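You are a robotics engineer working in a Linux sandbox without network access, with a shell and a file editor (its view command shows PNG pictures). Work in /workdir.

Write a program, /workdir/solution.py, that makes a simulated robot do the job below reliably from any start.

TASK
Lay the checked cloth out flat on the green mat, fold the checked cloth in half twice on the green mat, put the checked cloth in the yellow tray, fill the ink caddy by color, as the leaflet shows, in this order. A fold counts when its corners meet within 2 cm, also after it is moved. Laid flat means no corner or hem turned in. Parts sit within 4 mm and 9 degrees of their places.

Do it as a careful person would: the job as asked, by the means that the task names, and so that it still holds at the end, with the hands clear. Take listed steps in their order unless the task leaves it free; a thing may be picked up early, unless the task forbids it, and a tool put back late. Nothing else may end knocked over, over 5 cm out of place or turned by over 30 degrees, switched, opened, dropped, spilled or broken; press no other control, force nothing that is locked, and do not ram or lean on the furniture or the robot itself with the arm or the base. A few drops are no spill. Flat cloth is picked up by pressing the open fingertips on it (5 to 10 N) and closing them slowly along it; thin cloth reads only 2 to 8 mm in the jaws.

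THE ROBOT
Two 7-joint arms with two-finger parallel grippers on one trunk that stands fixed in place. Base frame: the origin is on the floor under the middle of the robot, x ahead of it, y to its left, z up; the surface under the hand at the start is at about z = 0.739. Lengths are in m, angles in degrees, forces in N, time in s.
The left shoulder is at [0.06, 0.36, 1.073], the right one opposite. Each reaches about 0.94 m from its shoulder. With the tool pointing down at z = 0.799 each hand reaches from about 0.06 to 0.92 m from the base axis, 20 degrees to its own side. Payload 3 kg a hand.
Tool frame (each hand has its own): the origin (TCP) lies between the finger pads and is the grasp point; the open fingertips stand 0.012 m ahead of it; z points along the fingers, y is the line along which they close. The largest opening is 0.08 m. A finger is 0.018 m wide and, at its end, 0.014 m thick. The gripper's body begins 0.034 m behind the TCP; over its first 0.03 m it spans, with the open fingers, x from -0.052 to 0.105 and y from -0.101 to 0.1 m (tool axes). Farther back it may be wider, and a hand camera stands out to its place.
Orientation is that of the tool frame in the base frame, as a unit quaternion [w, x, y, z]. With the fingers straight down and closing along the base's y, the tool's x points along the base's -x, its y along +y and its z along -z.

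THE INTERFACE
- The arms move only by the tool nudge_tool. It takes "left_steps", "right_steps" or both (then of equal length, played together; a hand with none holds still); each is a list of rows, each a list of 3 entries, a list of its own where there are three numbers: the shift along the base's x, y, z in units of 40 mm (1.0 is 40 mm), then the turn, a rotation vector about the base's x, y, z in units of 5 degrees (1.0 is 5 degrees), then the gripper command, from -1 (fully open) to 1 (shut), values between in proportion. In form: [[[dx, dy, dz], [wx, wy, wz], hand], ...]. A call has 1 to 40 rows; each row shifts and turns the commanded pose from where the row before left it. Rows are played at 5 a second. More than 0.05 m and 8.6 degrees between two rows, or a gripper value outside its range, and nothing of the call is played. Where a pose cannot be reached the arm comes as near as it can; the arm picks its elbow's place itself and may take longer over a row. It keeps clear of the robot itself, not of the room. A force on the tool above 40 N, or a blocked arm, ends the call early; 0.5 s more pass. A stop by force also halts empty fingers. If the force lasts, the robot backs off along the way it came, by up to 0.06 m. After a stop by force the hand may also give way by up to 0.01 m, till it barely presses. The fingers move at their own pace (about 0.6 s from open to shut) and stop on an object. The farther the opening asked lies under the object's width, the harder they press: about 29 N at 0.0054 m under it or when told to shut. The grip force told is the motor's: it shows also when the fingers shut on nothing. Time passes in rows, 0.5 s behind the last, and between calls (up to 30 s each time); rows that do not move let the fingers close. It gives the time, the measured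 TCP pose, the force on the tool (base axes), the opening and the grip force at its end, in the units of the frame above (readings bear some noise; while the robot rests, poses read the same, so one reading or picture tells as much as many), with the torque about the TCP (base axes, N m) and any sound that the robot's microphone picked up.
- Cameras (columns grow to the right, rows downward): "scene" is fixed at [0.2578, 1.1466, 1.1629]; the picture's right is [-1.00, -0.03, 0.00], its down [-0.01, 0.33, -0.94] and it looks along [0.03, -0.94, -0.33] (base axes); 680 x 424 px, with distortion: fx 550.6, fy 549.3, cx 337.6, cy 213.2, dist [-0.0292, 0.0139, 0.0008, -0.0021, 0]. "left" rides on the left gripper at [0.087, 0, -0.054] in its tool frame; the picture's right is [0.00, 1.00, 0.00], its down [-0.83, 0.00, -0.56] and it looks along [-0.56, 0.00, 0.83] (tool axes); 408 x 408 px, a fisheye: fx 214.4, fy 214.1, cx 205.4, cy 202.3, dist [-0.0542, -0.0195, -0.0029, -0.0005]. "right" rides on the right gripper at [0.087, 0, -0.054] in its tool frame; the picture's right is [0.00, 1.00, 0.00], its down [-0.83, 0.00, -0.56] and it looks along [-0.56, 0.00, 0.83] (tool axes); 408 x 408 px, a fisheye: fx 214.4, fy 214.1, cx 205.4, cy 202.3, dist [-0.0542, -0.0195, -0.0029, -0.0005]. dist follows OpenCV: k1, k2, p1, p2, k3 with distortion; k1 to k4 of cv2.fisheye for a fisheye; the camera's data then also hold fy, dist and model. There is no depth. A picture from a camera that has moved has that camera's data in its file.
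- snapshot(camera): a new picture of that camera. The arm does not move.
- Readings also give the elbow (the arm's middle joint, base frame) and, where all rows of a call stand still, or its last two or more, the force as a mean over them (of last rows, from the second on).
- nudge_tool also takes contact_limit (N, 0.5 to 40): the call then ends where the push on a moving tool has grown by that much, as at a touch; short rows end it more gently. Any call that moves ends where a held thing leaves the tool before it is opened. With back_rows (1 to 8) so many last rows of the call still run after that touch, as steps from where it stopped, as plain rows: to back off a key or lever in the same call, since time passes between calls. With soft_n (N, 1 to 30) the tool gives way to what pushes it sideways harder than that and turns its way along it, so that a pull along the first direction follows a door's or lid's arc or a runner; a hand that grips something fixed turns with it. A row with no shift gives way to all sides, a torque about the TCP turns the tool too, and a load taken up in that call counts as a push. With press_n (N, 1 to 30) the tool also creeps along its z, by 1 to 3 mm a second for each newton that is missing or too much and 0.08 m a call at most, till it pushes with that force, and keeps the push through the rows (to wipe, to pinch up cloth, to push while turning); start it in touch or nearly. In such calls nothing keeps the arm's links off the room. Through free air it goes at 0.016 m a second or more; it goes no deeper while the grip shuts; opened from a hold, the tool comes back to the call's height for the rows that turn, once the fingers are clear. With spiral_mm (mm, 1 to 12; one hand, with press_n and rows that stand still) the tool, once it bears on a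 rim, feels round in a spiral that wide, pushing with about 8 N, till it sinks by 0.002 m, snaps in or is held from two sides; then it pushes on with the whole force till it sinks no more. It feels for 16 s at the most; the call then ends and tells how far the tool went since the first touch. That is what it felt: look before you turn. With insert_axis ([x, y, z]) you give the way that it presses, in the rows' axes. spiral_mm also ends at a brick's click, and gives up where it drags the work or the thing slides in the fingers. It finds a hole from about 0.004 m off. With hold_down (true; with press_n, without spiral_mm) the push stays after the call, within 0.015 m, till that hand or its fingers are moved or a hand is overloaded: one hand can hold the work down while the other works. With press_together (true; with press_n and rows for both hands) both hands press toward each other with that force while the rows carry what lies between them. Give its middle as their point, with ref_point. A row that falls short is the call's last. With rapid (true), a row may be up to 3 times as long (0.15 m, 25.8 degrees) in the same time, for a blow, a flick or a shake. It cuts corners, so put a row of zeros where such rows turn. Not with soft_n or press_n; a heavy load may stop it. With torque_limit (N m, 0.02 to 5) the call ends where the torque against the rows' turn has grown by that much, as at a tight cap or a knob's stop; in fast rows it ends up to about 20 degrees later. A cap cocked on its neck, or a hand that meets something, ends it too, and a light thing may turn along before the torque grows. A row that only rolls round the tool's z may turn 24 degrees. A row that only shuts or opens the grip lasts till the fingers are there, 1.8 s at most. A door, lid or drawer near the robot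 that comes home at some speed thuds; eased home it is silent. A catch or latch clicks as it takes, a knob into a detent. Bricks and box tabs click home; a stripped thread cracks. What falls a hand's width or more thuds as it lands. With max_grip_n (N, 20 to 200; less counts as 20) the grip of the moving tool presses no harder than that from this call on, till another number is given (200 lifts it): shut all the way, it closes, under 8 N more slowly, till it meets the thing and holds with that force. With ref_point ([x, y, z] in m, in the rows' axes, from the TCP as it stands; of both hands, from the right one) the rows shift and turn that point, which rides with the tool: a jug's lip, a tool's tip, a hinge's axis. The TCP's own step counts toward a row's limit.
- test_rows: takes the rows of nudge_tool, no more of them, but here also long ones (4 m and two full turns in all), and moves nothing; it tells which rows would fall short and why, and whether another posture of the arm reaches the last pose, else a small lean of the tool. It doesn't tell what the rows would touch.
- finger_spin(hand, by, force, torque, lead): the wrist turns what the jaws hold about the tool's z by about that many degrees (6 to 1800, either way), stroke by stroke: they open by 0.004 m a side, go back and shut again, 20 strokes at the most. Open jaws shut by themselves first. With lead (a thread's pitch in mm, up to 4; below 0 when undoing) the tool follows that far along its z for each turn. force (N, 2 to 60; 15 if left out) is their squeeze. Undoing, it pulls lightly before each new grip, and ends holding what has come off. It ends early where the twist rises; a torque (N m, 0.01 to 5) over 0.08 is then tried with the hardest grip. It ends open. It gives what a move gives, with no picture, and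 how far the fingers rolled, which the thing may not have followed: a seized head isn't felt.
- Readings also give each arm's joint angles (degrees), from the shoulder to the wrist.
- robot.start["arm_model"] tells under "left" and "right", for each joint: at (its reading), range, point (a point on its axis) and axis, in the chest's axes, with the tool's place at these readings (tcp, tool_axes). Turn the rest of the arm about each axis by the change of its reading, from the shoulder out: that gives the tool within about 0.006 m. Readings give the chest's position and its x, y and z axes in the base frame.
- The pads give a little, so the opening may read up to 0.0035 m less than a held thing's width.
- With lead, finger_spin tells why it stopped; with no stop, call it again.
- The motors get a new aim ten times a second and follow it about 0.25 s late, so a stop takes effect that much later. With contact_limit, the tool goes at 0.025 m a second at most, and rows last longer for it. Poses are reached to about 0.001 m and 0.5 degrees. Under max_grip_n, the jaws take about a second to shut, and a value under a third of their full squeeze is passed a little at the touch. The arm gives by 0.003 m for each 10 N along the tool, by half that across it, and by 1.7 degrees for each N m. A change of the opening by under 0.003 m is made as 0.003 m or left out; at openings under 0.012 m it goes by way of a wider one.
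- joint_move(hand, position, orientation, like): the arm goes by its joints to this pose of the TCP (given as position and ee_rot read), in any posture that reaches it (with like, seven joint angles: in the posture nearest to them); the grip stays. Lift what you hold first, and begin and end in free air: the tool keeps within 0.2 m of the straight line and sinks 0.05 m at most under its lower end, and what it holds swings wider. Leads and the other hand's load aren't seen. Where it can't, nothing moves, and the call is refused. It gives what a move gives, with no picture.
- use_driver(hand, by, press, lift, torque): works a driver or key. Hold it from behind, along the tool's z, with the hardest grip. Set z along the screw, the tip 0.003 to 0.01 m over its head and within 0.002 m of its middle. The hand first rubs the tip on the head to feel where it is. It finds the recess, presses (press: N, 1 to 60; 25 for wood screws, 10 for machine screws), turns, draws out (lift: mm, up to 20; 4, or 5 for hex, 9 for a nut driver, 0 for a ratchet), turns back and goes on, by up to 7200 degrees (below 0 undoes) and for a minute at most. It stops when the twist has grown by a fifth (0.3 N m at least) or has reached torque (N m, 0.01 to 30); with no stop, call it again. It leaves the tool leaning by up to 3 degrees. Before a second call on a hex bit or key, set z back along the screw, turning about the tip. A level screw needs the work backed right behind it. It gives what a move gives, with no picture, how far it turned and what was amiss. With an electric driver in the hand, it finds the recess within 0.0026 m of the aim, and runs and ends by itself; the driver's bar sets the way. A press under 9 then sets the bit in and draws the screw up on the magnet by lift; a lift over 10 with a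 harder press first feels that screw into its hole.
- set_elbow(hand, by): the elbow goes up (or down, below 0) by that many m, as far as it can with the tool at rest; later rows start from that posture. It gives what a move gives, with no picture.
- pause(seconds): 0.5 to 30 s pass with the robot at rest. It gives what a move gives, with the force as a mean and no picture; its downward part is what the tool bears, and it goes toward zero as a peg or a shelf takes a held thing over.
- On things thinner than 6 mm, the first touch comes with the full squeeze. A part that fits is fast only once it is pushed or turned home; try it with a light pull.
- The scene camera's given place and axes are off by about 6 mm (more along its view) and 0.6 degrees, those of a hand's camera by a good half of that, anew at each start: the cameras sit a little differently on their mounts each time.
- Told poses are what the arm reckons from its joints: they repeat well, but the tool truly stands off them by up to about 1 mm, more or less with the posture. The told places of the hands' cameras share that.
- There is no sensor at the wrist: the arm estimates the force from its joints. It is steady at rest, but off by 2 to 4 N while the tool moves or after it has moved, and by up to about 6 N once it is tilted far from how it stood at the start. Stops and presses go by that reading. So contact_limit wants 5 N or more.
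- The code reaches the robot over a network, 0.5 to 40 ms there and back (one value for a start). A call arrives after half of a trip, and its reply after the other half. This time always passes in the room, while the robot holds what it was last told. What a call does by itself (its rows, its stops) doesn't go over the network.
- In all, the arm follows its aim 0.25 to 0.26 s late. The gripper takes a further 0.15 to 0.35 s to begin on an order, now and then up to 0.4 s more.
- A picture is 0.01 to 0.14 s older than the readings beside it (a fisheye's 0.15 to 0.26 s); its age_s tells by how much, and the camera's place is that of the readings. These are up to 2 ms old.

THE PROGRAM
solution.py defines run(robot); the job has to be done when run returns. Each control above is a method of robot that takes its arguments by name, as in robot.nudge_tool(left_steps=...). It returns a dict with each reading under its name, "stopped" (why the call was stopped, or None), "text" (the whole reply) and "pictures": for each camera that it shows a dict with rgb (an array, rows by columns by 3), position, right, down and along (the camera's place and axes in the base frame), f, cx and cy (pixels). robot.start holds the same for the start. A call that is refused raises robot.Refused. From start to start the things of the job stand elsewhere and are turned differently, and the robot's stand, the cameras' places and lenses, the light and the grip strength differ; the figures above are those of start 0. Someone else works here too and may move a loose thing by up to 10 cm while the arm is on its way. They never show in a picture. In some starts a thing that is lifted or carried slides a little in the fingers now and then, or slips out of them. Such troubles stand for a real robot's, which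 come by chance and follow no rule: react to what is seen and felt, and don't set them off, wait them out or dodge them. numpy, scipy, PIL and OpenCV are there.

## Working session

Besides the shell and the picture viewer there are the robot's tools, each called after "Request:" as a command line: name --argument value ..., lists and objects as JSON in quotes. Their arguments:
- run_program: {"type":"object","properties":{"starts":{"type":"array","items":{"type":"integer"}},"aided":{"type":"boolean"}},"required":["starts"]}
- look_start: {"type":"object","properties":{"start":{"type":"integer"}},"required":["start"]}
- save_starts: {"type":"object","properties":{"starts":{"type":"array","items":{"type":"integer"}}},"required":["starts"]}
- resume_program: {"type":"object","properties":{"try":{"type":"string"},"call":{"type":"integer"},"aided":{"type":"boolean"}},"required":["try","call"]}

Start 0 reads:
clock: 0.0
left_position: [0.3937, 0.342, 1.0537]
left_ee_rot: [0.001, -0.002, 1.0, 0.0]
left_contact_force: [0.0, 0.0, 0.0]
left_wrist_torque: [0.0, 0.0, 0.0]
left_opening: 0.0801
left_gripper_force: 0.0
left_joint angles: [2.7, -38.2, 0.4, 156.9, 0.3, 61.3, 3.0]
left_elbow: [-0.0701, 0.366, 1.3721]
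right_position: [0.6685, -0.1499, 0.9872]
right_ee_rot: [0.001, 0.0, 1.0, 0.0]
right_contact_force: [0.0, 0.0, 0.0]
right_wrist_torque: [0.0, 0.0, 0.0]
right_opening: 0.0801
right_gripper_force: 0.1
right_joint angles: [15.1, 21.0, 4.4, 102.7, -1.9, 56.2, 20.3]
right_elbow: [0.2422, -0.3039, 1.3379]
chest position: [0.0, -0.0, 1.0731]
chest axes: [[1.0, 0.0, 0.0], [0.0, 1.0, 0.0], [0.0, 0.0, 1.0]]
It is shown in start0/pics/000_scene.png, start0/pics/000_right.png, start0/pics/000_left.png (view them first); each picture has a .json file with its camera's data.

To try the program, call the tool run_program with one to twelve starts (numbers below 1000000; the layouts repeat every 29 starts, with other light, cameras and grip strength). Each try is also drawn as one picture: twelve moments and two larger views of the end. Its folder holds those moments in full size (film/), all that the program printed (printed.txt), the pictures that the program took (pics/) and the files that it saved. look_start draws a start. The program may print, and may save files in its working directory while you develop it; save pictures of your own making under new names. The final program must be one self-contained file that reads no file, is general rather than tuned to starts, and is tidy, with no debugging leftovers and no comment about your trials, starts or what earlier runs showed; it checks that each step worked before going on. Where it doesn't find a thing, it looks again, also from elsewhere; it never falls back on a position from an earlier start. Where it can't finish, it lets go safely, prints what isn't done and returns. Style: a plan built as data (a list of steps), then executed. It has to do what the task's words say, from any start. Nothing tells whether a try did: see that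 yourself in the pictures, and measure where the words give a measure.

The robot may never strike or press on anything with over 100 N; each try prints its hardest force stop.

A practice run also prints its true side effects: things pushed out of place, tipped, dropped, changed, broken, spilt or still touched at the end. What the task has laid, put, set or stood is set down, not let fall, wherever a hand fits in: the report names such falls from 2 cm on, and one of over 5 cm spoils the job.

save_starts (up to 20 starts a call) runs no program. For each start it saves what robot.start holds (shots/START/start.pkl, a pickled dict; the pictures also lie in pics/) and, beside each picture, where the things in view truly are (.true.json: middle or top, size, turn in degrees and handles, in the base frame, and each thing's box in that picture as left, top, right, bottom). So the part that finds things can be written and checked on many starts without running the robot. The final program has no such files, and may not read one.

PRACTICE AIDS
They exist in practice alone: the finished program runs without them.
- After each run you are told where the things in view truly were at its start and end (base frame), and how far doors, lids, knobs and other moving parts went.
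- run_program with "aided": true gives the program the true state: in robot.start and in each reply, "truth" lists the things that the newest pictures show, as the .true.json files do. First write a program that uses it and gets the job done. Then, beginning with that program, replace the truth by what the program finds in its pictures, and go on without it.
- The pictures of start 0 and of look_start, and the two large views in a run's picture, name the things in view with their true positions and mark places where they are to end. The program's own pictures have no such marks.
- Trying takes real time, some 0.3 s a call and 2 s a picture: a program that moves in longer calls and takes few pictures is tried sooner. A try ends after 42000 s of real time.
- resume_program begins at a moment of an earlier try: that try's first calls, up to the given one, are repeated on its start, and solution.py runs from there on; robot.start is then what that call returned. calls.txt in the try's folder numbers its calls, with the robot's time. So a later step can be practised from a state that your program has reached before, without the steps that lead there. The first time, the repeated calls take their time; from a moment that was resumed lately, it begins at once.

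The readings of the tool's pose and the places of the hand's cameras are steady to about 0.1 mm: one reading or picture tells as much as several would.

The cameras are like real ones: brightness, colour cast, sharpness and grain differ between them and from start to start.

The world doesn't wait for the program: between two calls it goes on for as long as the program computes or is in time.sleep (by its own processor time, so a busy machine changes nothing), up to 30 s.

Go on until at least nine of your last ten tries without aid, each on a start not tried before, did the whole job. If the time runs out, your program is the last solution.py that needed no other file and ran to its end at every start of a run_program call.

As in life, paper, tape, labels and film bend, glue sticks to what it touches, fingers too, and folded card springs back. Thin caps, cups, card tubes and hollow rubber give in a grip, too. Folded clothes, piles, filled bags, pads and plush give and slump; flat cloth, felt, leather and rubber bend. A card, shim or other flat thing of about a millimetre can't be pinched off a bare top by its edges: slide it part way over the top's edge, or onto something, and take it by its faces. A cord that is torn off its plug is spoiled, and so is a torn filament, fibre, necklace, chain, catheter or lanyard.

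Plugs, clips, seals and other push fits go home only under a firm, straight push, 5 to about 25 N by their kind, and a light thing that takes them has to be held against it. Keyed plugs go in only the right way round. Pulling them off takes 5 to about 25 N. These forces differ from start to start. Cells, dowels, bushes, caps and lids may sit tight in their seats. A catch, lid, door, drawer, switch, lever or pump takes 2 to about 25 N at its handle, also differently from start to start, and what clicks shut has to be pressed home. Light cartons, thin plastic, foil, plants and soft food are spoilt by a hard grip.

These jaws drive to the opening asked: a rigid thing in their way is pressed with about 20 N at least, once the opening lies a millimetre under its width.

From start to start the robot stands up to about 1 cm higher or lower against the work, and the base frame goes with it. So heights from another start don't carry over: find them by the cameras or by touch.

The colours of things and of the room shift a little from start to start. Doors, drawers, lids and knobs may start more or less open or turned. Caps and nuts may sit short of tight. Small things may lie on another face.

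```bash
cd /workdir; ls -laR . | head -60; for f in start0/pics/*.json; do echo $f; cat $f; echo; done; nproc; free -g; python3 -c "import cv2,scipy,numpy;print(cv2.__version__,scipy.__version__,numpy.__version__)"; pip list 2>/dev/null | head -80
```

```text
.:
total 16
drwxr-xr-x  4 agent agent 4096 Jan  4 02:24 .
drwxr-xr-x 22 root  root  4096 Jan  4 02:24 ..
drwxr-xr-x  2 agent agent 4096 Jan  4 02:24 pics
drwxr-xr-x  3 agent agent 4096 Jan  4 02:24 start0

./pics:
total 8
drwxr-xr-x 2 agent agent 4096 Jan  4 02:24 .
drwxr-xr-x 4 agent agent 4096 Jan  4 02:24 ..

./start0:
total 12
drwxr-xr-x 3 agent agent 4096 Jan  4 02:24 .
drwxr-xr-x 4 agent agent 4096 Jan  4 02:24 ..
drwxr-xr-x 2 agent agent 4096 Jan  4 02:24 pics

./start0/pics:
total 956
drwxr-xr-x 2 agent agent   4096 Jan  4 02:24 .
drwxr-xr-x 3 agent agent   4096 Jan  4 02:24 ..
-rw-r--r-- 1 agent agent    272 Jan  1  1970 000_left.json
-rw-r--r-- 1 agent agent 278889 Jan  1  1970 000_left.png
-rw-r--r-- 1 agent agent    275 Jan  1  1970 000_right.json
-rw-r--r-- 1 agent agent 206073 Jan  1  1970 000_right.png
-rw-r--r-- 1 agent agent    276 Jan  1  1970 000_scene.json
-rw-r--r-- 1 agent agent 463686 Jan  1  1970 000_scene.png
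start0/pics/000_left.json
{"position": [0.3072, 0.3423, 1.107], "right": [-0.003, 1.0, 0.0013], "down": [0.8266, 0.0017, 0.5628], "along": [0.5628, 0.0027, -0.8266], "f": 214.4, "cx": 205.4, "cy": 202.3, "fy": 214.1, "dist": [-0.0542, -0.0195, -0.0029, -0.0005], "model": "fisheye", "age_s": 0.236}
start0/pics/000_right.json
{"position": [0.5818, -0.1496, 1.0396], "right": [0.0007, 1.0, 0.0018], "down": [0.8266, -0.0016, 0.5628], "along": [0.5628, 0.0011, -0.8266], "f": 214.4, "cx": 205.4, "cy": 202.3, "fy": 214.1, "dist": [-0.0542, -0.0195, -0.0029, -0.0005], "model": "fisheye", "age_s": 0.196}
start0/pics/000_scene.json
{"position": [0.2578, 1.1466, 1.1629], "right": [-0.9996, -0.0279, 0.0], "down": [-0.0091, 0.3269, -0.945], "along": [0.0264, -0.9447, -0.327], "f": 550.6, "cx": 337.6, "cy": 213.2, "fy": 549.3, "dist": [-0.0292, 0.0139, 0.0008, -0.0021, 0], "model": "radial", "age_s": 0.028}
2
               total        used        free      shared  buff/cache   available
Mem:               3           0           3           0           0           3
Swap:              0           0           0
4.12.0 1.16.1 2.3.5
```

View /workdir/start0/pics/000_scene.png

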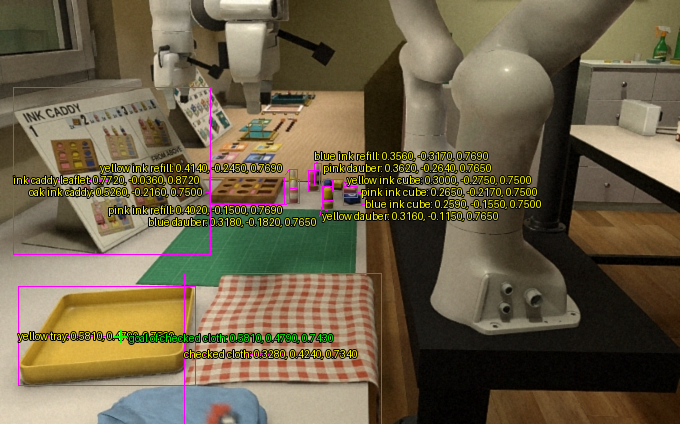

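View /workdir/start0/pics/000_right.png

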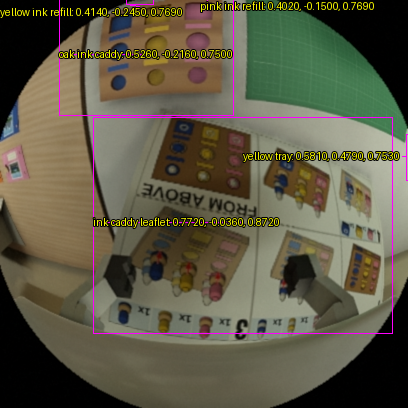

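View /workdir/start0/pics/000_left.png

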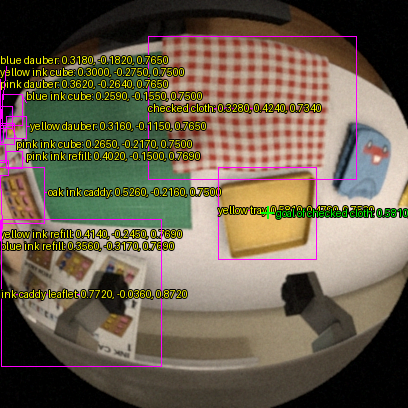

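Request:
save_starts --starts '[0,1,2,3,4,5,6,7,8,9,10,11,12,13,14,15,16,17,18,19]'

```text
shots/0: start.pkl, pics/000_scene.true.json, pics/000_right.true.json, pics/000_left.true.json
shots/1: start.pkl, pics/000_scene.true.json, pics/000_right.true.json, pics/000_left.true.json
shots/2: start.pkl, pics/000_scene.true.json, pics/000_right.true.json, pics/000_left.true.json
shots/3: start.pkl, pics/000_scene.true.json, pics/000_right.true.json, pics/000_left.true.json
shots/4: start.pkl, pics/000_scene.true.json, pics/000_right.true.json, pics/000_left.true.json
shots/5: start.pkl, pics/000_scene.true.json, pics/000_right.true.json, pics/000_left.true.json
shots/6: start.pkl, pics/000_scene.true.json, pics/000_right.true.json, pics/000_left.true.json
shots/7: start.pkl, pics/000_scene.true.json, pics/000_right.true.json, pics/000_left.true.json
shots/8: start.pkl, pics/000_scene.true.json, pics/000_right.true.json, pics/000_left.true.json
shots/9: start.pkl, pics/000_scene.true.json, pics/000_right.true.json, pics/000_left.true.json
shots/10: start.pkl, pics/000_scene.true.json, pics/000_right.true.json, pics/000_left.true.json
shots/11: start.pkl, pics/000_scene.true.json, pics/000_right.true.json, pics/000_left.true.json
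shots/12: start.pkl, pics/000_scene.true.json, pics/000_right.true.json, pics/000_left.true.json
shots/13: start.pkl, pics/000_scene.true.json, pics/000_right.true.json, pics/000_left.true.json
shots/14: start.pkl, pics/000_scene.true.json, pics/000_right.true.json, pics/000_left.true.json
shots/15: start.pkl, pics/000_scene.true.json, pics/000_right.true.json, pics/000_left.true.json
shots/16: start.pkl, pics/000_scene.true.json, pics/000_right.true.json, pics/000_left.true.json
shots/17: start.pkl, pics/000_scene.true.json, pics/000_right.true.json, pics/000_left.true.json
shots/18: start.pkl, pics/000_scene.true.json, pics/000_right.true.json, pics/000_left.true.json
shots/19: start.pkl, pics/000_scene.true.json, pics/000_right.true.json, pics/000_left.true.json
```

Request:
save_starts --starts '[20,21,22,23,24,25,26,27,28]'

```text
shots/20: start.pkl, pics/000_scene.true.json, pics/000_right.true.json, pics/000_left.true.json
shots/21: start.pkl, pics/000_scene.true.json, pics/000_right.true.json, pics/000_left.true.json
shots/22: start.pkl, pics/000_scene.true.json, pics/000_right.true.json, pics/000_left.true.json
shots/23: start.pkl, pics/000_scene.true.json, pics/000_right.true.json, pics/000_left.true.json
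shots/24: start.pkl, pics/000_scene.true.json, pics/000_right.true.json, pics/000_left.true.json
shots/25: start.pkl, pics/000_scene.true.json, pics/000_right.true.json, pics/000_left.true.json
shots/26: start.pkl, pics/000_scene.true.json, pics/000_right.true.json, pics/000_left.true.json
shots/27: start.pkl, pics/000_scene.true.json, pics/000_right.true.json, pics/000_left.true.json
shots/28: start.pkl, pics/000_scene.true.json, pics/000_right.true.json, pics/000_left.true.json
```

```bash
cd /workdir; ls shots/0 shots/0/pics; cat shots/0/pics/000_scene.true.json; echo; python3 -c "
import pickle
d=pickle.load(open('shots/0/start.pkl','rb'))
for k,v in d.items():
    if k=='pictures':
        for c,p in v.items(): print(c,{a:(b.shape if hasattr(b,'shape') else b) for a,b in p.items()})
    else: print(k,v)
"; python3 -c "import matplotlib" ; python3 -c "import mujoco"; python3 -c "import torch"; python3 -c "import skimage"; which gcc g++ cc
```

```text
shots/0:
pics
start.pkl

shots/0/pics:
000_left.json
000_left.png
000_left.true.json
000_right.json
000_right.png
000_right.true.json
000_scene.json
000_scene.png
000_scene.true.json
{"time_s": 0.0, "things": [{"name": "checked cloth", "centre": [0.328, 0.424, 0.734], "corners": [[0.48, 0.283, 0.742], [0.459, 0.585, 0.74], [0.221, 0.569, 0.667], [0.217, 0.268, 0.691]], "top_z": 0.745, "own_corners": [[0.221, 0.569, 0.667], [0.217, 0.268, 0.691], [0.48, 0.283, 0.742], [0.459, 0.585, 0.74]], "lies_open": 0.89, "box": [184, 273, 381, 430]}, {"name": "green mat", "top": [0.433, 0.11, 0.741], "size": [0.41, 0.37], "yaw": -91.0}, {"name": "yellow tray", "top": [0.581, 0.479, 0.743], "size": [0.189, 0.189], "yaw": -79.0}, {"name": "pink ink cube", "centre": [0.265, -0.217, 0.75], "size": [0.033, 0.033, 0.021], "yaw": -97.0, "tilt":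 0, "foot_top_z": [0.739, 0.76], "box": [343, 186, 357, 197]}, {"name": "pink dauber", "centre": [0.362, -0.264, 0.765], "size": [0.028, 0.028, 0.052], "yaw": -29.0, "tilt": 0, "foot_top_z": [0.739, 0.791], "box": [308, 170, 319, 191]}, {"name": "pink ink refill", "centre": [0.402, -0.15, 0.769], "size": [0.022, 0.022, 0.06], "yaw": -87.0, "tilt": 0, "foot_top_z": [0.739, 0.799], "box": [289, 179, 299, 203]}, {"name": "yellow ink cube", "centre": [0.3, -0.275, 0.75], "size": [0.033, 0.033, 0.021], "yaw": 171.0, "tilt": 0, "foot_top_z": [0.739, 0.76], "box": [332, 179, 343, 191]}, {"name": "yellow dauber", "centre": [0.316, -0.115, 0.765], "size": [0.028, 0.028, 0.052], "yaw": -15.0, "tilt": 0, "foot_top_z": [0.739, 0.791], "box": [322, 186, 333, 209]}, {"name": "yellow ink refill", "centre": [0.414, -0.245, 0.769], "size": [0.022, 0.022, 0.06], "yaw": -78.0, "tilt": 0, "foot_top_z": [0.739, 0.799], "box": [289, 169, 297, 188]}, {"name": "blue ink cube", "centre": [0.259, -0.155, 0.75], "size": [0.033, 0.033, 0.021], "yaw": 32.0, "tilt": 0, "foot_top_z": [0.739, 0.76], "box": [343, 193, 361, 205]}, {"name": "blue dauber", "centre": [0.318, -0.182, 0.765], "size": [0.028, 0.028, 0.052], "yaw": -92.0, "tilt": 0, "foot_top_z": [0.739, 0.791], "box": [323, 179, 333, 200]}, {"name": "blue ink refill", "centre": [0.356, -0.317, 0.769], "size": [0.022, 0.022, 0.06], "yaw": -41.0, "tilt": 0, "foot_top_z": [0.739, 0.799], "box": [314, 163, 321, 185]}, {"name": "ink caddy leaflet", "centre": [0.772, -0.036, 0.872], "size": [0.42, 0.193, 0.265], "yaw": -104.0, "tilt": 0, "foot_top_z": [0.739, 1.005], "box": [13, 87, 210, 254]}, {"name": "oak ink caddy", "centre": [0.526, -0.216, 0.75], "size": [0.17, 0.158, 0.022], "yaw": -91.0, "tilt": 0, "foot_top_z": [0.739, 0.761], "box": [209,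 177, 284, 204]}, {"name": "yellow tray", "centre": [0.581, 0.479, 0.753], "size": [0.195, 0.195, 0.028], "yaw": -79.0, "tilt": 0, "foot_top_z": [0.739, 0.767], "box": [18, 286, 195, 385]}]}
stopped None
text clock: 0.0
left_position: [0.3937, 0.342, 1.0537]
left_ee_rot: [0.001, -0.002, 1.0, 0.0]
left_contact_force: [0.0, 0.0, 0.0]
left_wrist_torque: [0.0, 0.0, 0.0]
left_opening: 0.0801
left_gripper_force: 0.0
left_joint angles: [2.7, -38.2, 0.4, 156.9, 0.3, 61.3, 3.0]
left_elbow: [-0.0701, 0.366, 1.3721]
right_position: [0.6685, -0.1499, 0.9872]
right_ee_rot: [0.001, 0.0, 1.0, 0.0]
right_contact_force: [0.0, 0.0, 0.0]
right_wrist_torque: [0.0, 0.0, 0.0]
right_opening: 0.0801
right_gripper_force: 0.1
right_joint angles: [15.1, 21.0, 4.4, 102.7, -1.9, 56.2, 20.3]
right_elbow: [0.2422, -0.3039, 1.3379]
chest position: [0.0, -0.0, 1.0731]
chest axes: [[1.0, 0.0, 0.0], [0.0, 1.0, 0.0], [0.0, 0.0, 1.0]]
clock 0.0
left_position [0.3937, 0.342, 1.0537]
left_ee_rot [0.001, -0.002, 1.0, 0.0]
left_contact_force [0.0, 0.0, 0.0]
left_wrist_torque [0.0, 0.0, 0.0]
left_opening 0.0801
left_gripper_force 0.0
left_joint angles [2.7, -38.2, 0.4, 156.9, 0.3, 61.3, 3.0]
left_elbow [-0.0701, 0.366, 1.3721]
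right_position [0.6685, -0.1499, 0.9872]
right_ee_rot [0.001, 0.0, 1.0, 0.0]
right_contact_force [0.0, 0.0, 0.0]
right_wrist_torque [0.0, 0.0, 0.0]
right_opening 0.0801
right_gripper_force 0.1
right_joint angles [15.1, 21.0, 4.4, 102.7, -1.9, 56.2, 20.3]
right_elbow [0.2422, -0.3039, 1.3379]
chest position [0.0, -0.0, 1.0731]
chest axes [[1.0, 0.0, 0.0], [0.0, 1.0, 0.0], [0.0, 0.0, 1.0]]
scene {'position': (3,), 'right': (3,), 'down': (3,), 'along': (3,), 'f': 550.6, 'cx': 337.6, 'cy': 213.2, 'fy': 549.3, 'dist': (5,), 'model': 'radial', 'age_s': 0.028, 'rgb': (424, 680, 3)}
right {'position': (3,), 'right': (3,), 'down': (3,), 'along': (3,), 'f': 214.4, 'cx': 205.4, 'cy': 202.3, 'fy': 214.1, 'dist': (4,), 'model': 'fisheye', 'age_s': 0.196, 'rgb': (408, 408, 3)}
left {'position': (3,), 'right': (3,), 'down': (3,), 'along': (3,), 'f': 214.4, 'cx': 205.4, 'cy': 202.3, 'fy': 214.1, 'dist': (4,), 'model': 'fisheye', 'age_s': 0.236, 'rgb': (408, 408, 3)}
arm_model {'left': {'at': [2.67, -38.19, 0.37, 156.86, 0.3, 61.26, 2.99], 'range': [[-164.0, 164.0], [-99.0, 99.0], [-164.0, 164.0], [6.0, 174.0], [-164.0, 164.0], [-33.0, 179.0], [-209.0, 119.0]], 'point': [[0.06, 0.36, 0.0], [0.06, 0.36, 0.0], [-0.1352, 0.3691, 0.2484], [-0.0704, 0.3656, 0.2994], [0.3056, 0.3465, 0.1875], [0.3056, 0.3465, 0.1875], [0.3936, 0.3421, 0.0806]], 'axis': [[0.0, 0.0, -1.0], [0.0467, 0.9989, 0.0], [0.6176, -0.0288, -0.786], [0.0517, 0.9987, 0.004], [-0.8763, 0.0435, 0.4798], [0.0492, 0.9988, -0.0006], [-0.0012, 0.0006, 1.0]], 'slides': [False, False, False, False, False, False, False], 'tcp': [0.3937, 0.3421, -0.0194], 'tool_axes': [[-1.0, -0.0029, -0.0012], [-0.0029, 1.0, -0.0006], [0.0012, -0.0006, -1.0]]}, 'right': {'at': [15.11, 21.05, 4.38, 102.72, -1.91, 56.24, 20.3], 'range': [[-164.0, 164.0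], [-99.0, 99.0], [-164.0, 164.0], [6.0, 174.0], [-164.0, 164.0], [-33.0, 179.0], [-209.0, 119.0]], 'point': [[0.06, -0.36, 0.0], [0.06, -0.36, 0.0], [0.1696, -0.3304, 0.2949], [0.242, -0.3043, 0.2654], [0.5856, -0.1805, 0.121], [0.5856, -0.1805, 0.121], [0.6683, -0.15, 0.0141]], 'axis': [[0.0, 0.0, 1.0], [-0.2607, 0.9654, 0.0], [0.3467, 0.0936, 0.9333], [-0.3287, 0.944, 0.0274], [0.7806, 0.2879, -0.5548], [-0.3463, 0.9381, -0.0003], [0.0012, 0.0001, -1.0]], 'slides': [False, False, False, False, False, False, False], 'tcp': [0.6685, -0.15, -0.0859], 'tool_axes': [[-1.0, 0.0008, -0.0012], [0.0008, 1.0, 0.0001], [0.0012, 0.0001, -1.0]]}}Traceback (most recent call last):
  File "<string>", line 1, in <module>
    import matplotlib
ModuleNotFoundError: No module named 'matplotlib'
Traceback (most recent call last):
  File "<string>", line 1, in <module>
    import torch
ModuleNotFoundError: No module named 'torch'
Traceback (most recent call last):
  File "<string>", line 1, in <module>
    import skimage
ModuleNotFoundError: No module named 'skimage'
which: no gcc in (/usr/local/sbin:/usr/local/bin:/usr/sbin:/usr/bin:/sbin:/bin)
which: no g++ in (/usr/local/sbin:/usr/local/bin:/usr/sbin:/usr/bin:/sbin:/bin)
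which: no cc in (/usr/local/sbin:/usr/local/bin:/usr/sbin:/usr/bin:/sbin:/bin)
```

```bash
cd /workdir; mkdir -p tools v; cat > tools/common.py <<'E'
import pickle,json,numpy as np,cv2
def load(s): return pickle.load(open(f'/workdir/shots/{s}/start.pkl','rb'))
def truth(s):
    out={}
    for c in ('scene','left','right'):
        for t in json.load(open(f'/workdir/shots/{s}/pics/000_{c}.true.json'))['things']:
            out.setdefault(t['name'],{}).update({k:v for k,v in t.items() if k!='box'})
    return out
def save(n,im): cv2.imwrite('/workdir/v/'+n+'.png',im[...,::-1] if im.ndim==3 else im)
def grid(ims,nc):
    h=max(i.shape[0] for i in ims);w=max(i.shape[1] for i in ims)
    nr=-(-len(ims)//nc);G=np.zeros((nr*h,nc*w,3),np.uint8)
    for k,i in enumerate(ims):
        if i.ndim==2:i=np.dstack([i]*3)
        G[k//nc*h:k//nc*h+i.shape[0],k%nc*w:k%nc*w+i.shape[1]]=i
    return G
def lab(im,t):
    im=np.ascontiguousarray(im).copy();cv2.putText(im,str(t),(4,16),0,0.55,(0,0,0),3);cv2.putText(im,str(t),(4,16),0,0.55,(255,255,0),1);return im
E
cat > tools/t1.py <<'E'
from common import *
for s in range(29):
    T=truth(s);d=load(s)
    print('==',s,d['left_position'],d['right_position'],d['pictures']['scene']['position'])
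    for k,v in T.items():
        if 'cloth' in k: print('  ',k,v['own_corners'],v['top_z'],v['lies_open'])
        elif any(x in k for x in('cube','dauber','refill')): pass
        else: print('  ',k,v.get('centre',v.get('top')),v['size'],v['yaw'])
E
cd tools; python3 t1.py
python3 -c "
from common import *
for k in range(0,29,6):
    save(f'sc{k}',grid([lab(load(s)['pictures']['scene']['rgb'],s) for s in range(k,min(29,k+6))],2))
for k in range(0,29,15):
    save(f'l{k}',grid([lab(load(s)['pictures']['left']['rgb'],s) for s in range(k,min(29,k+15))],4))
    save(f'r{k}',grid([lab(load(s)['pictures']['right']['rgb'],s) for s in range(k,min(29,k+15))],4))
"
```

```text
== 0 [0.3937, 0.342, 1.0537] [0.6685, -0.1499, 0.9872] [0.2578 1.1466 1.1629]
   checked cloth [[0.221, 0.569, 0.667], [0.217, 0.268, 0.691], [0.48, 0.283, 0.742], [0.459, 0.585, 0.74]] 0.745 0.89
   green mat [0.433, 0.11, 0.741] [0.41, 0.37] -91.0
   yellow tray [0.581, 0.479, 0.753] [0.195, 0.195, 0.028] -79.0
   ink caddy leaflet [0.772, -0.036, 0.872] [0.42, 0.193, 0.265] -104.0
   oak ink caddy [0.526, -0.216, 0.75] [0.17, 0.158, 0.022] -91.0
== 1 [0.4978, 0.4062, 1.0518] [0.4081, -0.0403, 1.0644] [ 0.1606 -0.7522  1.2701]
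   checked cloth [[0.255, 0.632, 0.669], [0.271, 0.331, 0.674], [0.52, 0.344, 0.736], [0.498, 0.645, 0.734]] 0.739 0.88
   green mat [0.493, 0.154, 0.735] [0.41, 0.37] -87.0
   yellow tray [0.636, 0.489, 0.747] [0.195, 0.195, 0.028] -98.0
   oak ink caddy [0.605, -0.166, 0.744] [0.17, 0.158, 0.022] -87.0Traceback (most recent call last):
  File "/workdir/tools/t1.py", line 8, in <module>
    else: print('  ',k,v.get('centre',v.get('top')),v['size'],v['yaw'])
                                                    ~^^^^^^^^
KeyError: 'size'
```

```bash
cd /workdir/tools; sed -i "s/v\['size'\],v\['yaw'\]/v.get('size',v),v.get('yaw')/" t1.py; python3 t1.py
```

```text
== 0 [0.3937, 0.342, 1.0537] [0.6685, -0.1499, 0.9872] [0.2578 1.1466 1.1629]
   checked cloth [[0.221, 0.569, 0.667], [0.217, 0.268, 0.691], [0.48, 0.283, 0.742], [0.459, 0.585, 0.74]] 0.745 0.89
   green mat [0.433, 0.11, 0.741] [0.41, 0.37] -91.0
   yellow tray [0.581, 0.479, 0.753] [0.195, 0.195, 0.028] -79.0
   ink caddy leaflet [0.772, -0.036, 0.872] [0.42, 0.193, 0.265] -104.0
   oak ink caddy [0.526, -0.216, 0.75] [0.17, 0.158, 0.022] -91.0
== 1 [0.4978, 0.4062, 1.0518] [0.4081, -0.0403, 1.0644] [ 0.1606 -0.7522  1.2701]
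   checked cloth [[0.255, 0.632, 0.669], [0.271, 0.331, 0.674], [0.52, 0.344, 0.736], [0.498, 0.645, 0.734]] 0.739 0.88
   green mat [0.493, 0.154, 0.735] [0.41, 0.37] -87.0
   yellow tray [0.636, 0.489, 0.747] [0.195, 0.195, 0.028] -98.0
   oak ink caddy [0.605, -0.166, 0.744] [0.17, 0.158, 0.022] -87.0
   folded blue baby t-shirt [0.462, 0.747, 0.762] {'name': 'folded blue baby t-shirt', 'centre': [0.462, 0.747, 0.762], 'corners': [[0.531, 0.673, 0.771], [0.547, 0.813, 0.767], [0.369, 0.797, 0.765], [0.377, 0.688, 0.766]], 'top_z': 0.772} None
== 2 [0.5977, 0.1986, 1.0388] [0.4823, -0.1777, 0.9943] [0.1533 0.9192 1.0876]
   checked cloth [[0.386, 0.465, 0.695], [0.42, 0.168, 0.667], [0.654, 0.159, 0.744], [0.639, 0.458, 0.761]] 0.761 0.86
   green mat [0.653, 0.005, 0.743] [0.41, 0.37] -84.0
   yellow tray [0.749, 0.385, 0.755] [0.195, 0.195, 0.028] -82.0
   oak ink caddy [0.786, -0.307, 0.752] [0.17, 0.158, 0.022] -84.0
== 3 [0.625, 0.1296, 1.0187] [0.4615, -0.2303, 1.0269] [-0.0037 -0.829   1.0755]
   checked cloth [[0.529, 0.449, 0.682], [0.5, 0.151, 0.663], [0.731, 0.099, 0.741], [0.784, 0.397, 0.738]] 0.742 0.86
   green mat [0.689, -0.094, 0.739] [0.41, 0.37] -97.0
   yellow tray [0.88, 0.222, 0.751] [0.195, 0.195, 0.028] -109.0
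   oak ink caddy [0.749, -0.428, 0.748] [0.17, 0.158, 0.022] -97.0
== 4 [0.5829, 0.2108, 1.0353] [0.5362, -0.3001, 0.989] [0.1571 1.2499 1.2619]
   checked cloth [[0.43, 0.4, 0.743], [0.415, 0.201, 0.745], [0.528, 0.315, 0.743], [0.445, 0.331, 0.752]] 0.813 0.25
   green mat [0.61, -0.038, 0.744] [0.41, 0.37] -83.0
   yellow tray [0.729, 0.317, 0.756] [0.195, 0.195, 0.028] -102.0
   oak ink caddy [0.744, -0.349, 0.753] [0.17, 0.158, 0.022] -83.0
   folded blue baby t-shirt [0.532, 0.546, 0.752] {'name': 'folded blue baby t-shirt', 'centre': [0.532, 0.546, 0.752], 'corners': [[0.626, 0.501, 0.756], [0.615, 0.613, 0.758], [0.439, 0.593, 0.756], [0.449, 0.484, 0.756]], 'top_z': 0.762} None
== 5 [0.6215, 0.2103, 1.0407] [0.5567, -0.1952, 1.0141] [-0.0537 -1.2075  1.2761]
   checked cloth [[0.281, 0.491, 0.668], [0.256, 0.192, 0.665], [0.488, 0.16, 0.743], [0.519, 0.461, 0.741]] 0.746 0.83
   green mat [0.449, -0.013, 0.742] [0.41, 0.37] -96.0
   yellow tray [0.659, 0.288, 0.754] [0.195, 0.195, 0.028] -105.0
   ink caddy leaflet [0.771, -0.235, 0.873] [0.42, 0.193, 0.265] -90.0
   oak ink caddy [0.512, -0.346, 0.751] [0.17, 0.158, 0.022] -96.0
== 6 [0.4792, 0.0743, 1.0121] [0.4676, -0.3305, 1.0179] [ 0.0754 -0.9365  1.228 ]
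   checked cloth [[0.307, 0.489, 0.702], [0.297, 0.188, 0.68], [0.542, 0.165, 0.745], [0.566, 0.449, 0.773]] 0.779 0.85
   green mat [0.51, -0.067, 0.746] [0.41, 0.37] -91.0
   yellow tray [0.617, 0.305, 0.758] [0.195, 0.195, 0.028] -87.0
   oak ink caddy [0.6, -0.395, 0.755] [0.17, 0.158, 0.022] -91.0
   ink caddy leaflet [0.859, -0.218, 0.877] [0.42, 0.193, 0.265] -87.0
== 7 [0.488, 0.1894, 1.09] [0.6193, -0.2701, 1.0754] [0.2757 0.9007 1.2552]
   checked cloth [[0.534, 0.498, 0.689], [0.515, 0.198, 0.665], [0.743, 0.151, 0.744], [0.79, 0.45, 0.742]] 0.746 0.86
   green mat [0.715, -0.021, 0.743] [0.41, 0.37] -94.0
   yellow tray [0.883, 0.296, 0.745] [0.189, 0.189] -95.0
   oak ink caddy [0.787, -0.352, 0.752] [0.17, 0.158, 0.022] -94.0
== 8 [0.4743, 0.219, 1.0526] [0.6414, -0.2288, 1.007] [-0.011   1.2615  1.4695]
   checked cloth [[0.259, 0.538, 0.681], [0.272, 0.236, 0.667], [0.502, 0.226, 0.747], [0.503, 0.529, 0.745]] 0.75 0.84
   green mat [0.494, 0.043, 0.746] [0.41, 0.37] -88.0
   yellow tray [0.642, 0.406, 0.758] [0.195, 0.195, 0.028] -98.0
   oak ink caddy [0.603, -0.278, 0.755] [0.17, 0.158, 0.022] -88.0
   ink caddy leaflet [0.85, -0.051, 0.877] [0.42, 0.193, 0.265] -99.0
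== 9 [0.422, 0.3253, 0.9967] [0.6173, -0.149, 1.0086] [0.3946 1.4752 1.3069]
   checked cloth [[0.359, 0.582, 0.684], [0.361, 0.284, 0.698], [0.622, 0.301, 0.751], [0.596, 0.592, 0.78]] 0.782 0.84
   green mat [0.583, 0.126, 0.75] [0.41, 0.37] -89.0
   yellow tray [0.675, 0.472, 0.762] [0.195, 0.195, 0.028] -92.0
   oak ink caddy [0.683, -0.198, 0.759] [0.17, 0.158, 0.022] -89.0
   ink caddy leaflet [0.921, 0.01, 0.88] [0.42, 0.193, 0.265] -100.0
== 10 [0.4242, 0.3857, 1.087] [0.4814, -0.06, 0.9983] [ 0.4772 -0.7935  1.1486]
   checked cloth [[0.254, 0.656, 0.688], [0.271, 0.356, 0.664], [0.497, 0.34, 0.751], [0.5, 0.643, 0.749]] 0.753 0.84
   green mat [0.503, 0.151, 0.75] [0.41, 0.37] -86.0
   yellow tray [0.648, 0.495, 0.762] [0.195, 0.195, 0.028] -95.0
   oak ink caddy [0.623, -0.166, 0.759] [0.17, 0.158, 0.022] -86.0
   ink caddy leaflet [0.842, 0.033, 0.881] [0.42, 0.193, 0.265] -80.0
== 11 [0.5032, 0.3081, 1.0482] [0.585, -0.1986, 1.0293] [ 0.233  -0.8584  1.283 ]
   checked cloth [[0.341, 0.535, 0.66], [0.342, 0.234, 0.686], [0.607, 0.255, 0.735], [0.579, 0.556, 0.733]] 0.738 0.9
   green mat [0.561, 0.062, 0.734] [0.41, 0.37] -90.0
   yellow tray [0.708, 0.434, 0.746] [0.195, 0.195, 0.028] -95.0
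   oak ink caddy [0.658, -0.263, 0.743] [0.17, 0.158, 0.022] -90.0
   ink caddy leaflet [0.903, 0.0, 0.865] [0.42, 0.193, 0.265] -94.0
== 12 [0.5307, 0.4366, 1.0659] [0.6539, -0.1865, 1.0029] [0.3934 1.1433 1.204 ]
   checked cloth [[0.344, 0.607, 0.689], [0.335, 0.307, 0.666], [0.561, 0.266, 0.747], [0.599, 0.566, 0.745]] 0.749 0.85
   green mat [0.54, 0.103, 0.746] [0.41, 0.37] -93.0
   yellow tray [0.745, 0.434, 0.758] [0.195, 0.195, 0.028] -125.0
   oak ink caddy [0.622, -0.226, 0.755] [0.17, 0.158, 0.022] -93.0
   ink caddy leaflet [0.878, 0.006, 0.877] [0.42, 0.193, 0.265] -106.0
   folded blue baby t-shirt [0.564, 0.697, 0.773] {'name': 'folded blue baby t-shirt', 'centre': [0.564, 0.697, 0.773], 'corners': [[0.626, 0.616, 0.782], [0.655, 0.754, 0.778], [0.477, 0.755, 0.776], [0.474, 0.645, 0.777]], 'top_z': 0.783} None
== 13 [0.5433, 0.2757, 1.0617] [0.6187, -0.2119, 1.0289] [0.3071 1.0047 1.2698]
   checked cloth [[0.438, 0.513, 0.67], [0.405, 0.214, 0.702], [0.671, 0.213, 0.748], [0.668, 0.512, 0.758]] 0.758 0.88
   green mat [0.602, 0.009, 0.749] [0.41, 0.37] -96.0
   yellow tray [0.83, 0.32, 0.761] [0.195, 0.195, 0.028] -108.0
   oak ink caddy [0.664, -0.325, 0.758] [0.17, 0.158, 0.022] -96.0
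   ink caddy leaflet [0.946, -0.108, 0.88] [0.42, 0.193, 0.265] -110.0
   folded blue baby t-shirt [0.663, 0.6, 0.776] {'name': 'folded blue baby t-shirt', 'centre': [0.663, 0.6, 0.776], 'corners': [[0.719, 0.516, 0.785], [0.756, 0.652, 0.781], [0.579, 0.664, 0.779], [0.57, 0.554, 0.78]], 'top_z': 0.786} None
== 14 [0.6191, 0.3209, 0.9852] [0.5802, -0.1691, 1.0186] [ 0.2536 -0.9106  1.1497]
   checked cloth [[0.293, 0.525, 0.675], [0.321, 0.226, 0.662], [0.559, 0.232, 0.739], [0.538, 0.534, 0.737]] 0.741 0.84
   green mat [0.558, 0.054, 0.738] [0.41, 0.37] -84.0
   yellow tray [0.666, 0.4, 0.75] [0.195, 0.195, 0.028] -87.0
   oak ink caddy [0.69, -0.258, 0.747] [0.17, 0.158, 0.022] -84.0
   folded blue baby t-shirt [0.484, 0.638, 0.746] {'name': 'folded blue baby t-shirt', 'centre': [0.484, 0.638, 0.746], 'corners': [[0.577, 0.592, 0.75], [0.568, 0.704, 0.752], [0.391, 0.686, 0.749], [0.401, 0.576, 0.749]], 'top_z': 0.755} None
== 15 [0.5564, 0.1103, 1.0471] [0.4824, -0.3228, 1.0606] [0.5182 0.9234 1.2101]
   checked cloth [[0.527, 0.331, 0.75], [0.519, 0.13, 0.749], [0.642, 0.208, 0.747], [0.578, 0.262, 0.747]] 0.806 0.26
   green mat [0.688, -0.1, 0.749] [0.41, 0.37] -86.0
   yellow tray [0.824, 0.239, 0.761] [0.195, 0.195, 0.028] -95.0
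== 16 [0.4968, 0.2738, 0.9985] [0.4987, -0.1684, 1.0772] [ 0.1959 -0.8781  1.0891]
   checked cloth [[0.427, 0.5, 0.698], [0.422, 0.198, 0.694], [0.685, 0.189, 0.748], [0.691, 0.487, 0.746]] 0.764 0.91
   green mat [0.641, 0.022, 0.747] [0.41, 0.37] -91.0
   yellow tray [0.793, 0.361, 0.759] [0.195, 0.195, 0.028] -100.0
   oak ink caddy [0.734, -0.304, 0.756] [0.17, 0.158, 0.022] -91.0
   folded blue baby t-shirt [0.639, 0.61, 0.754] {'name': 'folded blue baby t-shirt', 'centre': [0.639, 0.61, 0.754], 'corners': [[0.725, 0.554, 0.759], [0.73, 0.666, 0.76], [0.552, 0.669, 0.758], [0.548, 0.559, 0.758]], 'top_z': 0.764} None
== 17 [0.4911, 0.4009, 1.0869] [0.4831, -0.0463, 1.0214] [0.3424 1.125  1.2832]
   checked cloth [[0.336, 0.67, 0.669], [0.327, 0.375, 0.664], [0.568, 0.362, 0.741], [0.575, 0.66, 0.738]] 0.754 0.85
   green mat [0.549, 0.167, 0.739] [0.41, 0.37] -89.0
   yellow tray [0.678, 0.545, 0.751] [0.195, 0.195, 0.028] -98.0
   oak ink caddy [0.65, -0.157, 0.748] [0.17, 0.158, 0.022] -89.0
   ink caddy leaflet [0.881, -0.029, 0.87] [0.42, 0.193, 0.265] -95.0
== 18 [0.5077, 0.1369, 0.9872] [0.4498, -0.302, 1.0773] [ 0.2069 -0.9442  1.2458]
   checked cloth [[0.304, 0.513, 0.691], [0.287, 0.213, 0.673], [0.525, 0.173, 0.747], [0.561, 0.474, 0.745]] 0.75 0.86
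   green mat [0.49, -0.018, 0.746] [0.41, 0.37] -94.0
   yellow tray [0.739, 0.285, 0.758] [0.195, 0.195, 0.028] -105.0
   oak ink caddy [0.565, -0.349, 0.755] [0.17, 0.158, 0.022] -94.0
   ink caddy leaflet [0.804, -0.226, 0.877] [0.42, 0.193, 0.265] -87.0
== 19 [0.5035, 0.2958, 1.0106] [0.6294, -0.1359, 1.0747] [ 0.2267 -0.8687  1.2378]
   checked cloth [[0.286, 0.56, 0.686], [0.273, 0.258, 0.694], [0.532, 0.252, 0.752], [0.532, 0.555, 0.749]] 0.753 0.89
   green mat [0.485, 0.057, 0.75] [0.41, 0.37] -92.0
   yellow tray [0.645, 0.421, 0.762] [0.195, 0.195, 0.028] -88.0
   ink caddy leaflet [0.82, -0.124, 0.881] [0.42, 0.193, 0.265] -91.0
   oak ink caddy [0.571, -0.271, 0.759] [0.17, 0.158, 0.022] -92.0
   folded blue baby t-shirt [0.502, 0.651, 0.777] {'name': 'folded blue baby t-shirt', 'centre': [0.502, 0.651, 0.777], 'corners': [[0.565, 0.571, 0.786], [0.592, 0.709, 0.782], [0.414, 0.708, 0.78], [0.413, 0.598, 0.781]], 'top_z': 0.787} None
== 20 [0.4088, -0.0372, 1.0951] [0.4602, -0.5173, 1.0166] [0.1866 0.5223 1.2157]
   checked cloth [[0.359, -0.089, 0.749], [0.354, -0.134, 0.746], [0.391, -0.185, 0.747], [0.411, -0.096, 0.746]] 0.835 0.22
   green mat [0.472, -0.456, 0.747] [0.41, 0.37] -86.0
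   yellow tray [0.594, -0.098, 0.749] [0.189, 0.189] -84.0
   folded blue baby t-shirt [0.424, 0.13, 0.755] {'name': 'folded blue baby t-shirt', 'centre': [0.424, 0.13, 0.755], 'corners': [[0.515, 0.081, 0.759], [0.51, 0.193, 0.761], [0.333, 0.183, 0.758], [0.338, 0.073, 0.758]], 'top_z': 0.764} None
   oak ink caddy [0.589, -0.774, 0.756] [0.17, 0.158, 0.022] -86.0
   ink caddy leaflet [0.809, -0.489, 0.878] [0.42, 0.193, 0.265] -95.0
== 21 [0.5346, 0.1492, 1.07] [0.5746, -0.2882, 1.0871] [ 0.0872 -0.8231  1.2368]
   checked cloth [[0.421, 0.447, 0.688], [0.453, 0.148, 0.663], [0.688, 0.141, 0.741], [0.682, 0.444, 0.739]] 0.743 0.86
   green mat [0.689, -0.038, 0.74] [0.41, 0.37] -84.0
   yellow tray [0.803, 0.347, 0.742] [0.189, 0.189] -79.0
   oak ink caddy [0.817, -0.351, 0.749] [0.17, 0.158, 0.022] -84.0
== 22 [0.6151, 0.1743, 1.0006] [0.5552, -0.2603, 1.0153] [ 0.0479 -1.1856  1.395 ]
   checked cloth [[0.46, 0.546, 0.683], [0.44, 0.245, 0.683], [0.686, 0.223, 0.746], [0.701, 0.505, 0.785]] 0.785 0.84
   green mat [0.638, -0.007, 0.747] [0.41, 0.37] -94.0
   yellow tray [0.858, 0.319, 0.759] [0.195, 0.195, 0.028] -96.0
   oak ink caddy [0.711, -0.338, 0.756] [0.17, 0.158, 0.022] -94.0
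== 23 [0.4903, 0.2179, 1.0166] [0.4785, -0.1883, 1.0429] [ 0.0945 -0.7692  1.2913]
   checked cloth [[0.473, 0.538, 0.688], [0.459, 0.238, 0.665], [0.692, 0.203, 0.744], [0.729, 0.493, 0.74]] 0.772 0.84
   green mat [0.659, 0.003, 0.741] [0.41, 0.37] -94.0
   yellow tray [0.811, 0.342, 0.753] [0.195, 0.195, 0.028] -112.0
   oak ink caddy [0.735, -0.327, 0.75] [0.17, 0.158, 0.022] -94.0
== 24 [0.4346, 0.3163, 1.0261] [0.5433, -0.1254, 1.0132] [0.2086 1.1358 1.0997]
   checked cloth [[0.362, 0.702, 0.679], [0.363, 0.402, 0.676], [0.615, 0.395, 0.736], [0.613, 0.676, 0.775]] 0.775 0.86
   green mat [0.578, 0.161, 0.737] [0.41, 0.37] -90.0
   yellow tray [0.745, 0.515, 0.739] [0.189, 0.189] -67.0
   oak ink caddy [0.673, -0.164, 0.746] [0.17, 0.158, 0.022] -90.0
   ink caddy leaflet [0.892, -0.029, 0.868] [0.42, 0.193, 0.265] -94.0
== 25 [0.4284, 0.2846, 1.0168] [0.5102, -0.0938, 1.0483] [0.1759 1.0793 1.1265]
   checked cloth [[0.359, 0.631, 0.682], [0.341, 0.33, 0.685], [0.593, 0.323, 0.746], [0.602, 0.613, 0.754]] 0.783 0.81
   green mat [0.544, 0.116, 0.745] [0.41, 0.37] -93.0
   yellow tray [0.68, 0.477, 0.757] [0.195, 0.195, 0.028] -96.0
   oak ink caddy [0.621, -0.214, 0.754] [0.17, 0.158, 0.022] -93.0
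   ink caddy leaflet [0.833, -0.09, 0.876] [0.42, 0.193, 0.265] -97.0
== 26 [0.5458, 0.3633, 1.0386] [0.5287, -0.0915, 1.0161] [0.1724 1.0988 1.168 ]
   checked cloth [[0.274, 0.605, 0.68], [0.306, 0.305, 0.676], [0.548, 0.322, 0.747], [0.519, 0.623, 0.745]] 0.749 0.85
   green mat [0.545, 0.117, 0.746] [0.41, 0.37] -84.0
   yellow tray [0.726, 0.465, 0.758] [0.195, 0.195, 0.028] -116.0
   oak ink caddy [0.677, -0.196, 0.755] [0.17, 0.158, 0.022] -84.0
   ink caddy leaflet [0.917, 0.018, 0.876] [0.42, 0.193, 0.265] -92.0
   folded blue baby t-shirt [0.477, 0.707, 0.772] {'name': 'folded blue baby t-shirt', 'centre': [0.477, 0.707, 0.772], 'corners': [[0.55, 0.637, 0.782], [0.557, 0.778, 0.777], [0.381, 0.751, 0.775], [0.396, 0.642, 0.776]], 'top_z': 0.782} None
== 27 [0.5947, 0.2292, 0.9865] [0.5957, -0.2111, 1.0943] [ 0.3531 -0.8873  1.2854]
   checked cloth [[0.249, 0.534, 0.694], [0.27, 0.235, 0.673], [0.504, 0.224, 0.759], [0.505, 0.52, 0.773]] 0.78 0.84
   green mat [0.503, 0.004, 0.744] [0.41, 0.37] -86.0
   yellow tray [0.578, 0.362, 0.756] [0.195, 0.195, 0.028] -82.0
   oak ink caddy [0.622, -0.314, 0.753] [0.17, 0.158, 0.022] -86.0
   ink caddy leaflet [0.85, -0.132, 0.875] [0.42, 0.193, 0.265] -78.0
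   folded blue baby t-shirt [0.46, 0.597, 0.771] {'name': 'folded blue baby t-shirt', 'centre': [0.46, 0.597, 0.771], 'corners': [[0.529, 0.523, 0.78], [0.543, 0.664, 0.776], [0.366, 0.645, 0.773], [0.376, 0.535, 0.774]], 'top_z': 0.783} None
== 28 [0.5431, 0.1477, 1.0662] [0.4693, -0.2382, 1.0038] [ 0.2608 -0.9296  1.2001]
   checked cloth [[0.45, 0.495, 0.686], [0.463, 0.194, 0.663], [0.694, 0.171, 0.742], [0.709, 0.473, 0.74]] 0.744 0.86
   green mat [0.681, -0.002, 0.741] [0.41, 0.37] -89.0
   yellow tray [0.885, 0.338, 0.743] [0.189, 0.189] -117.0
   oak ink caddy [0.785, -0.325, 0.75] [0.17, 0.158, 0.022] -89.0
```

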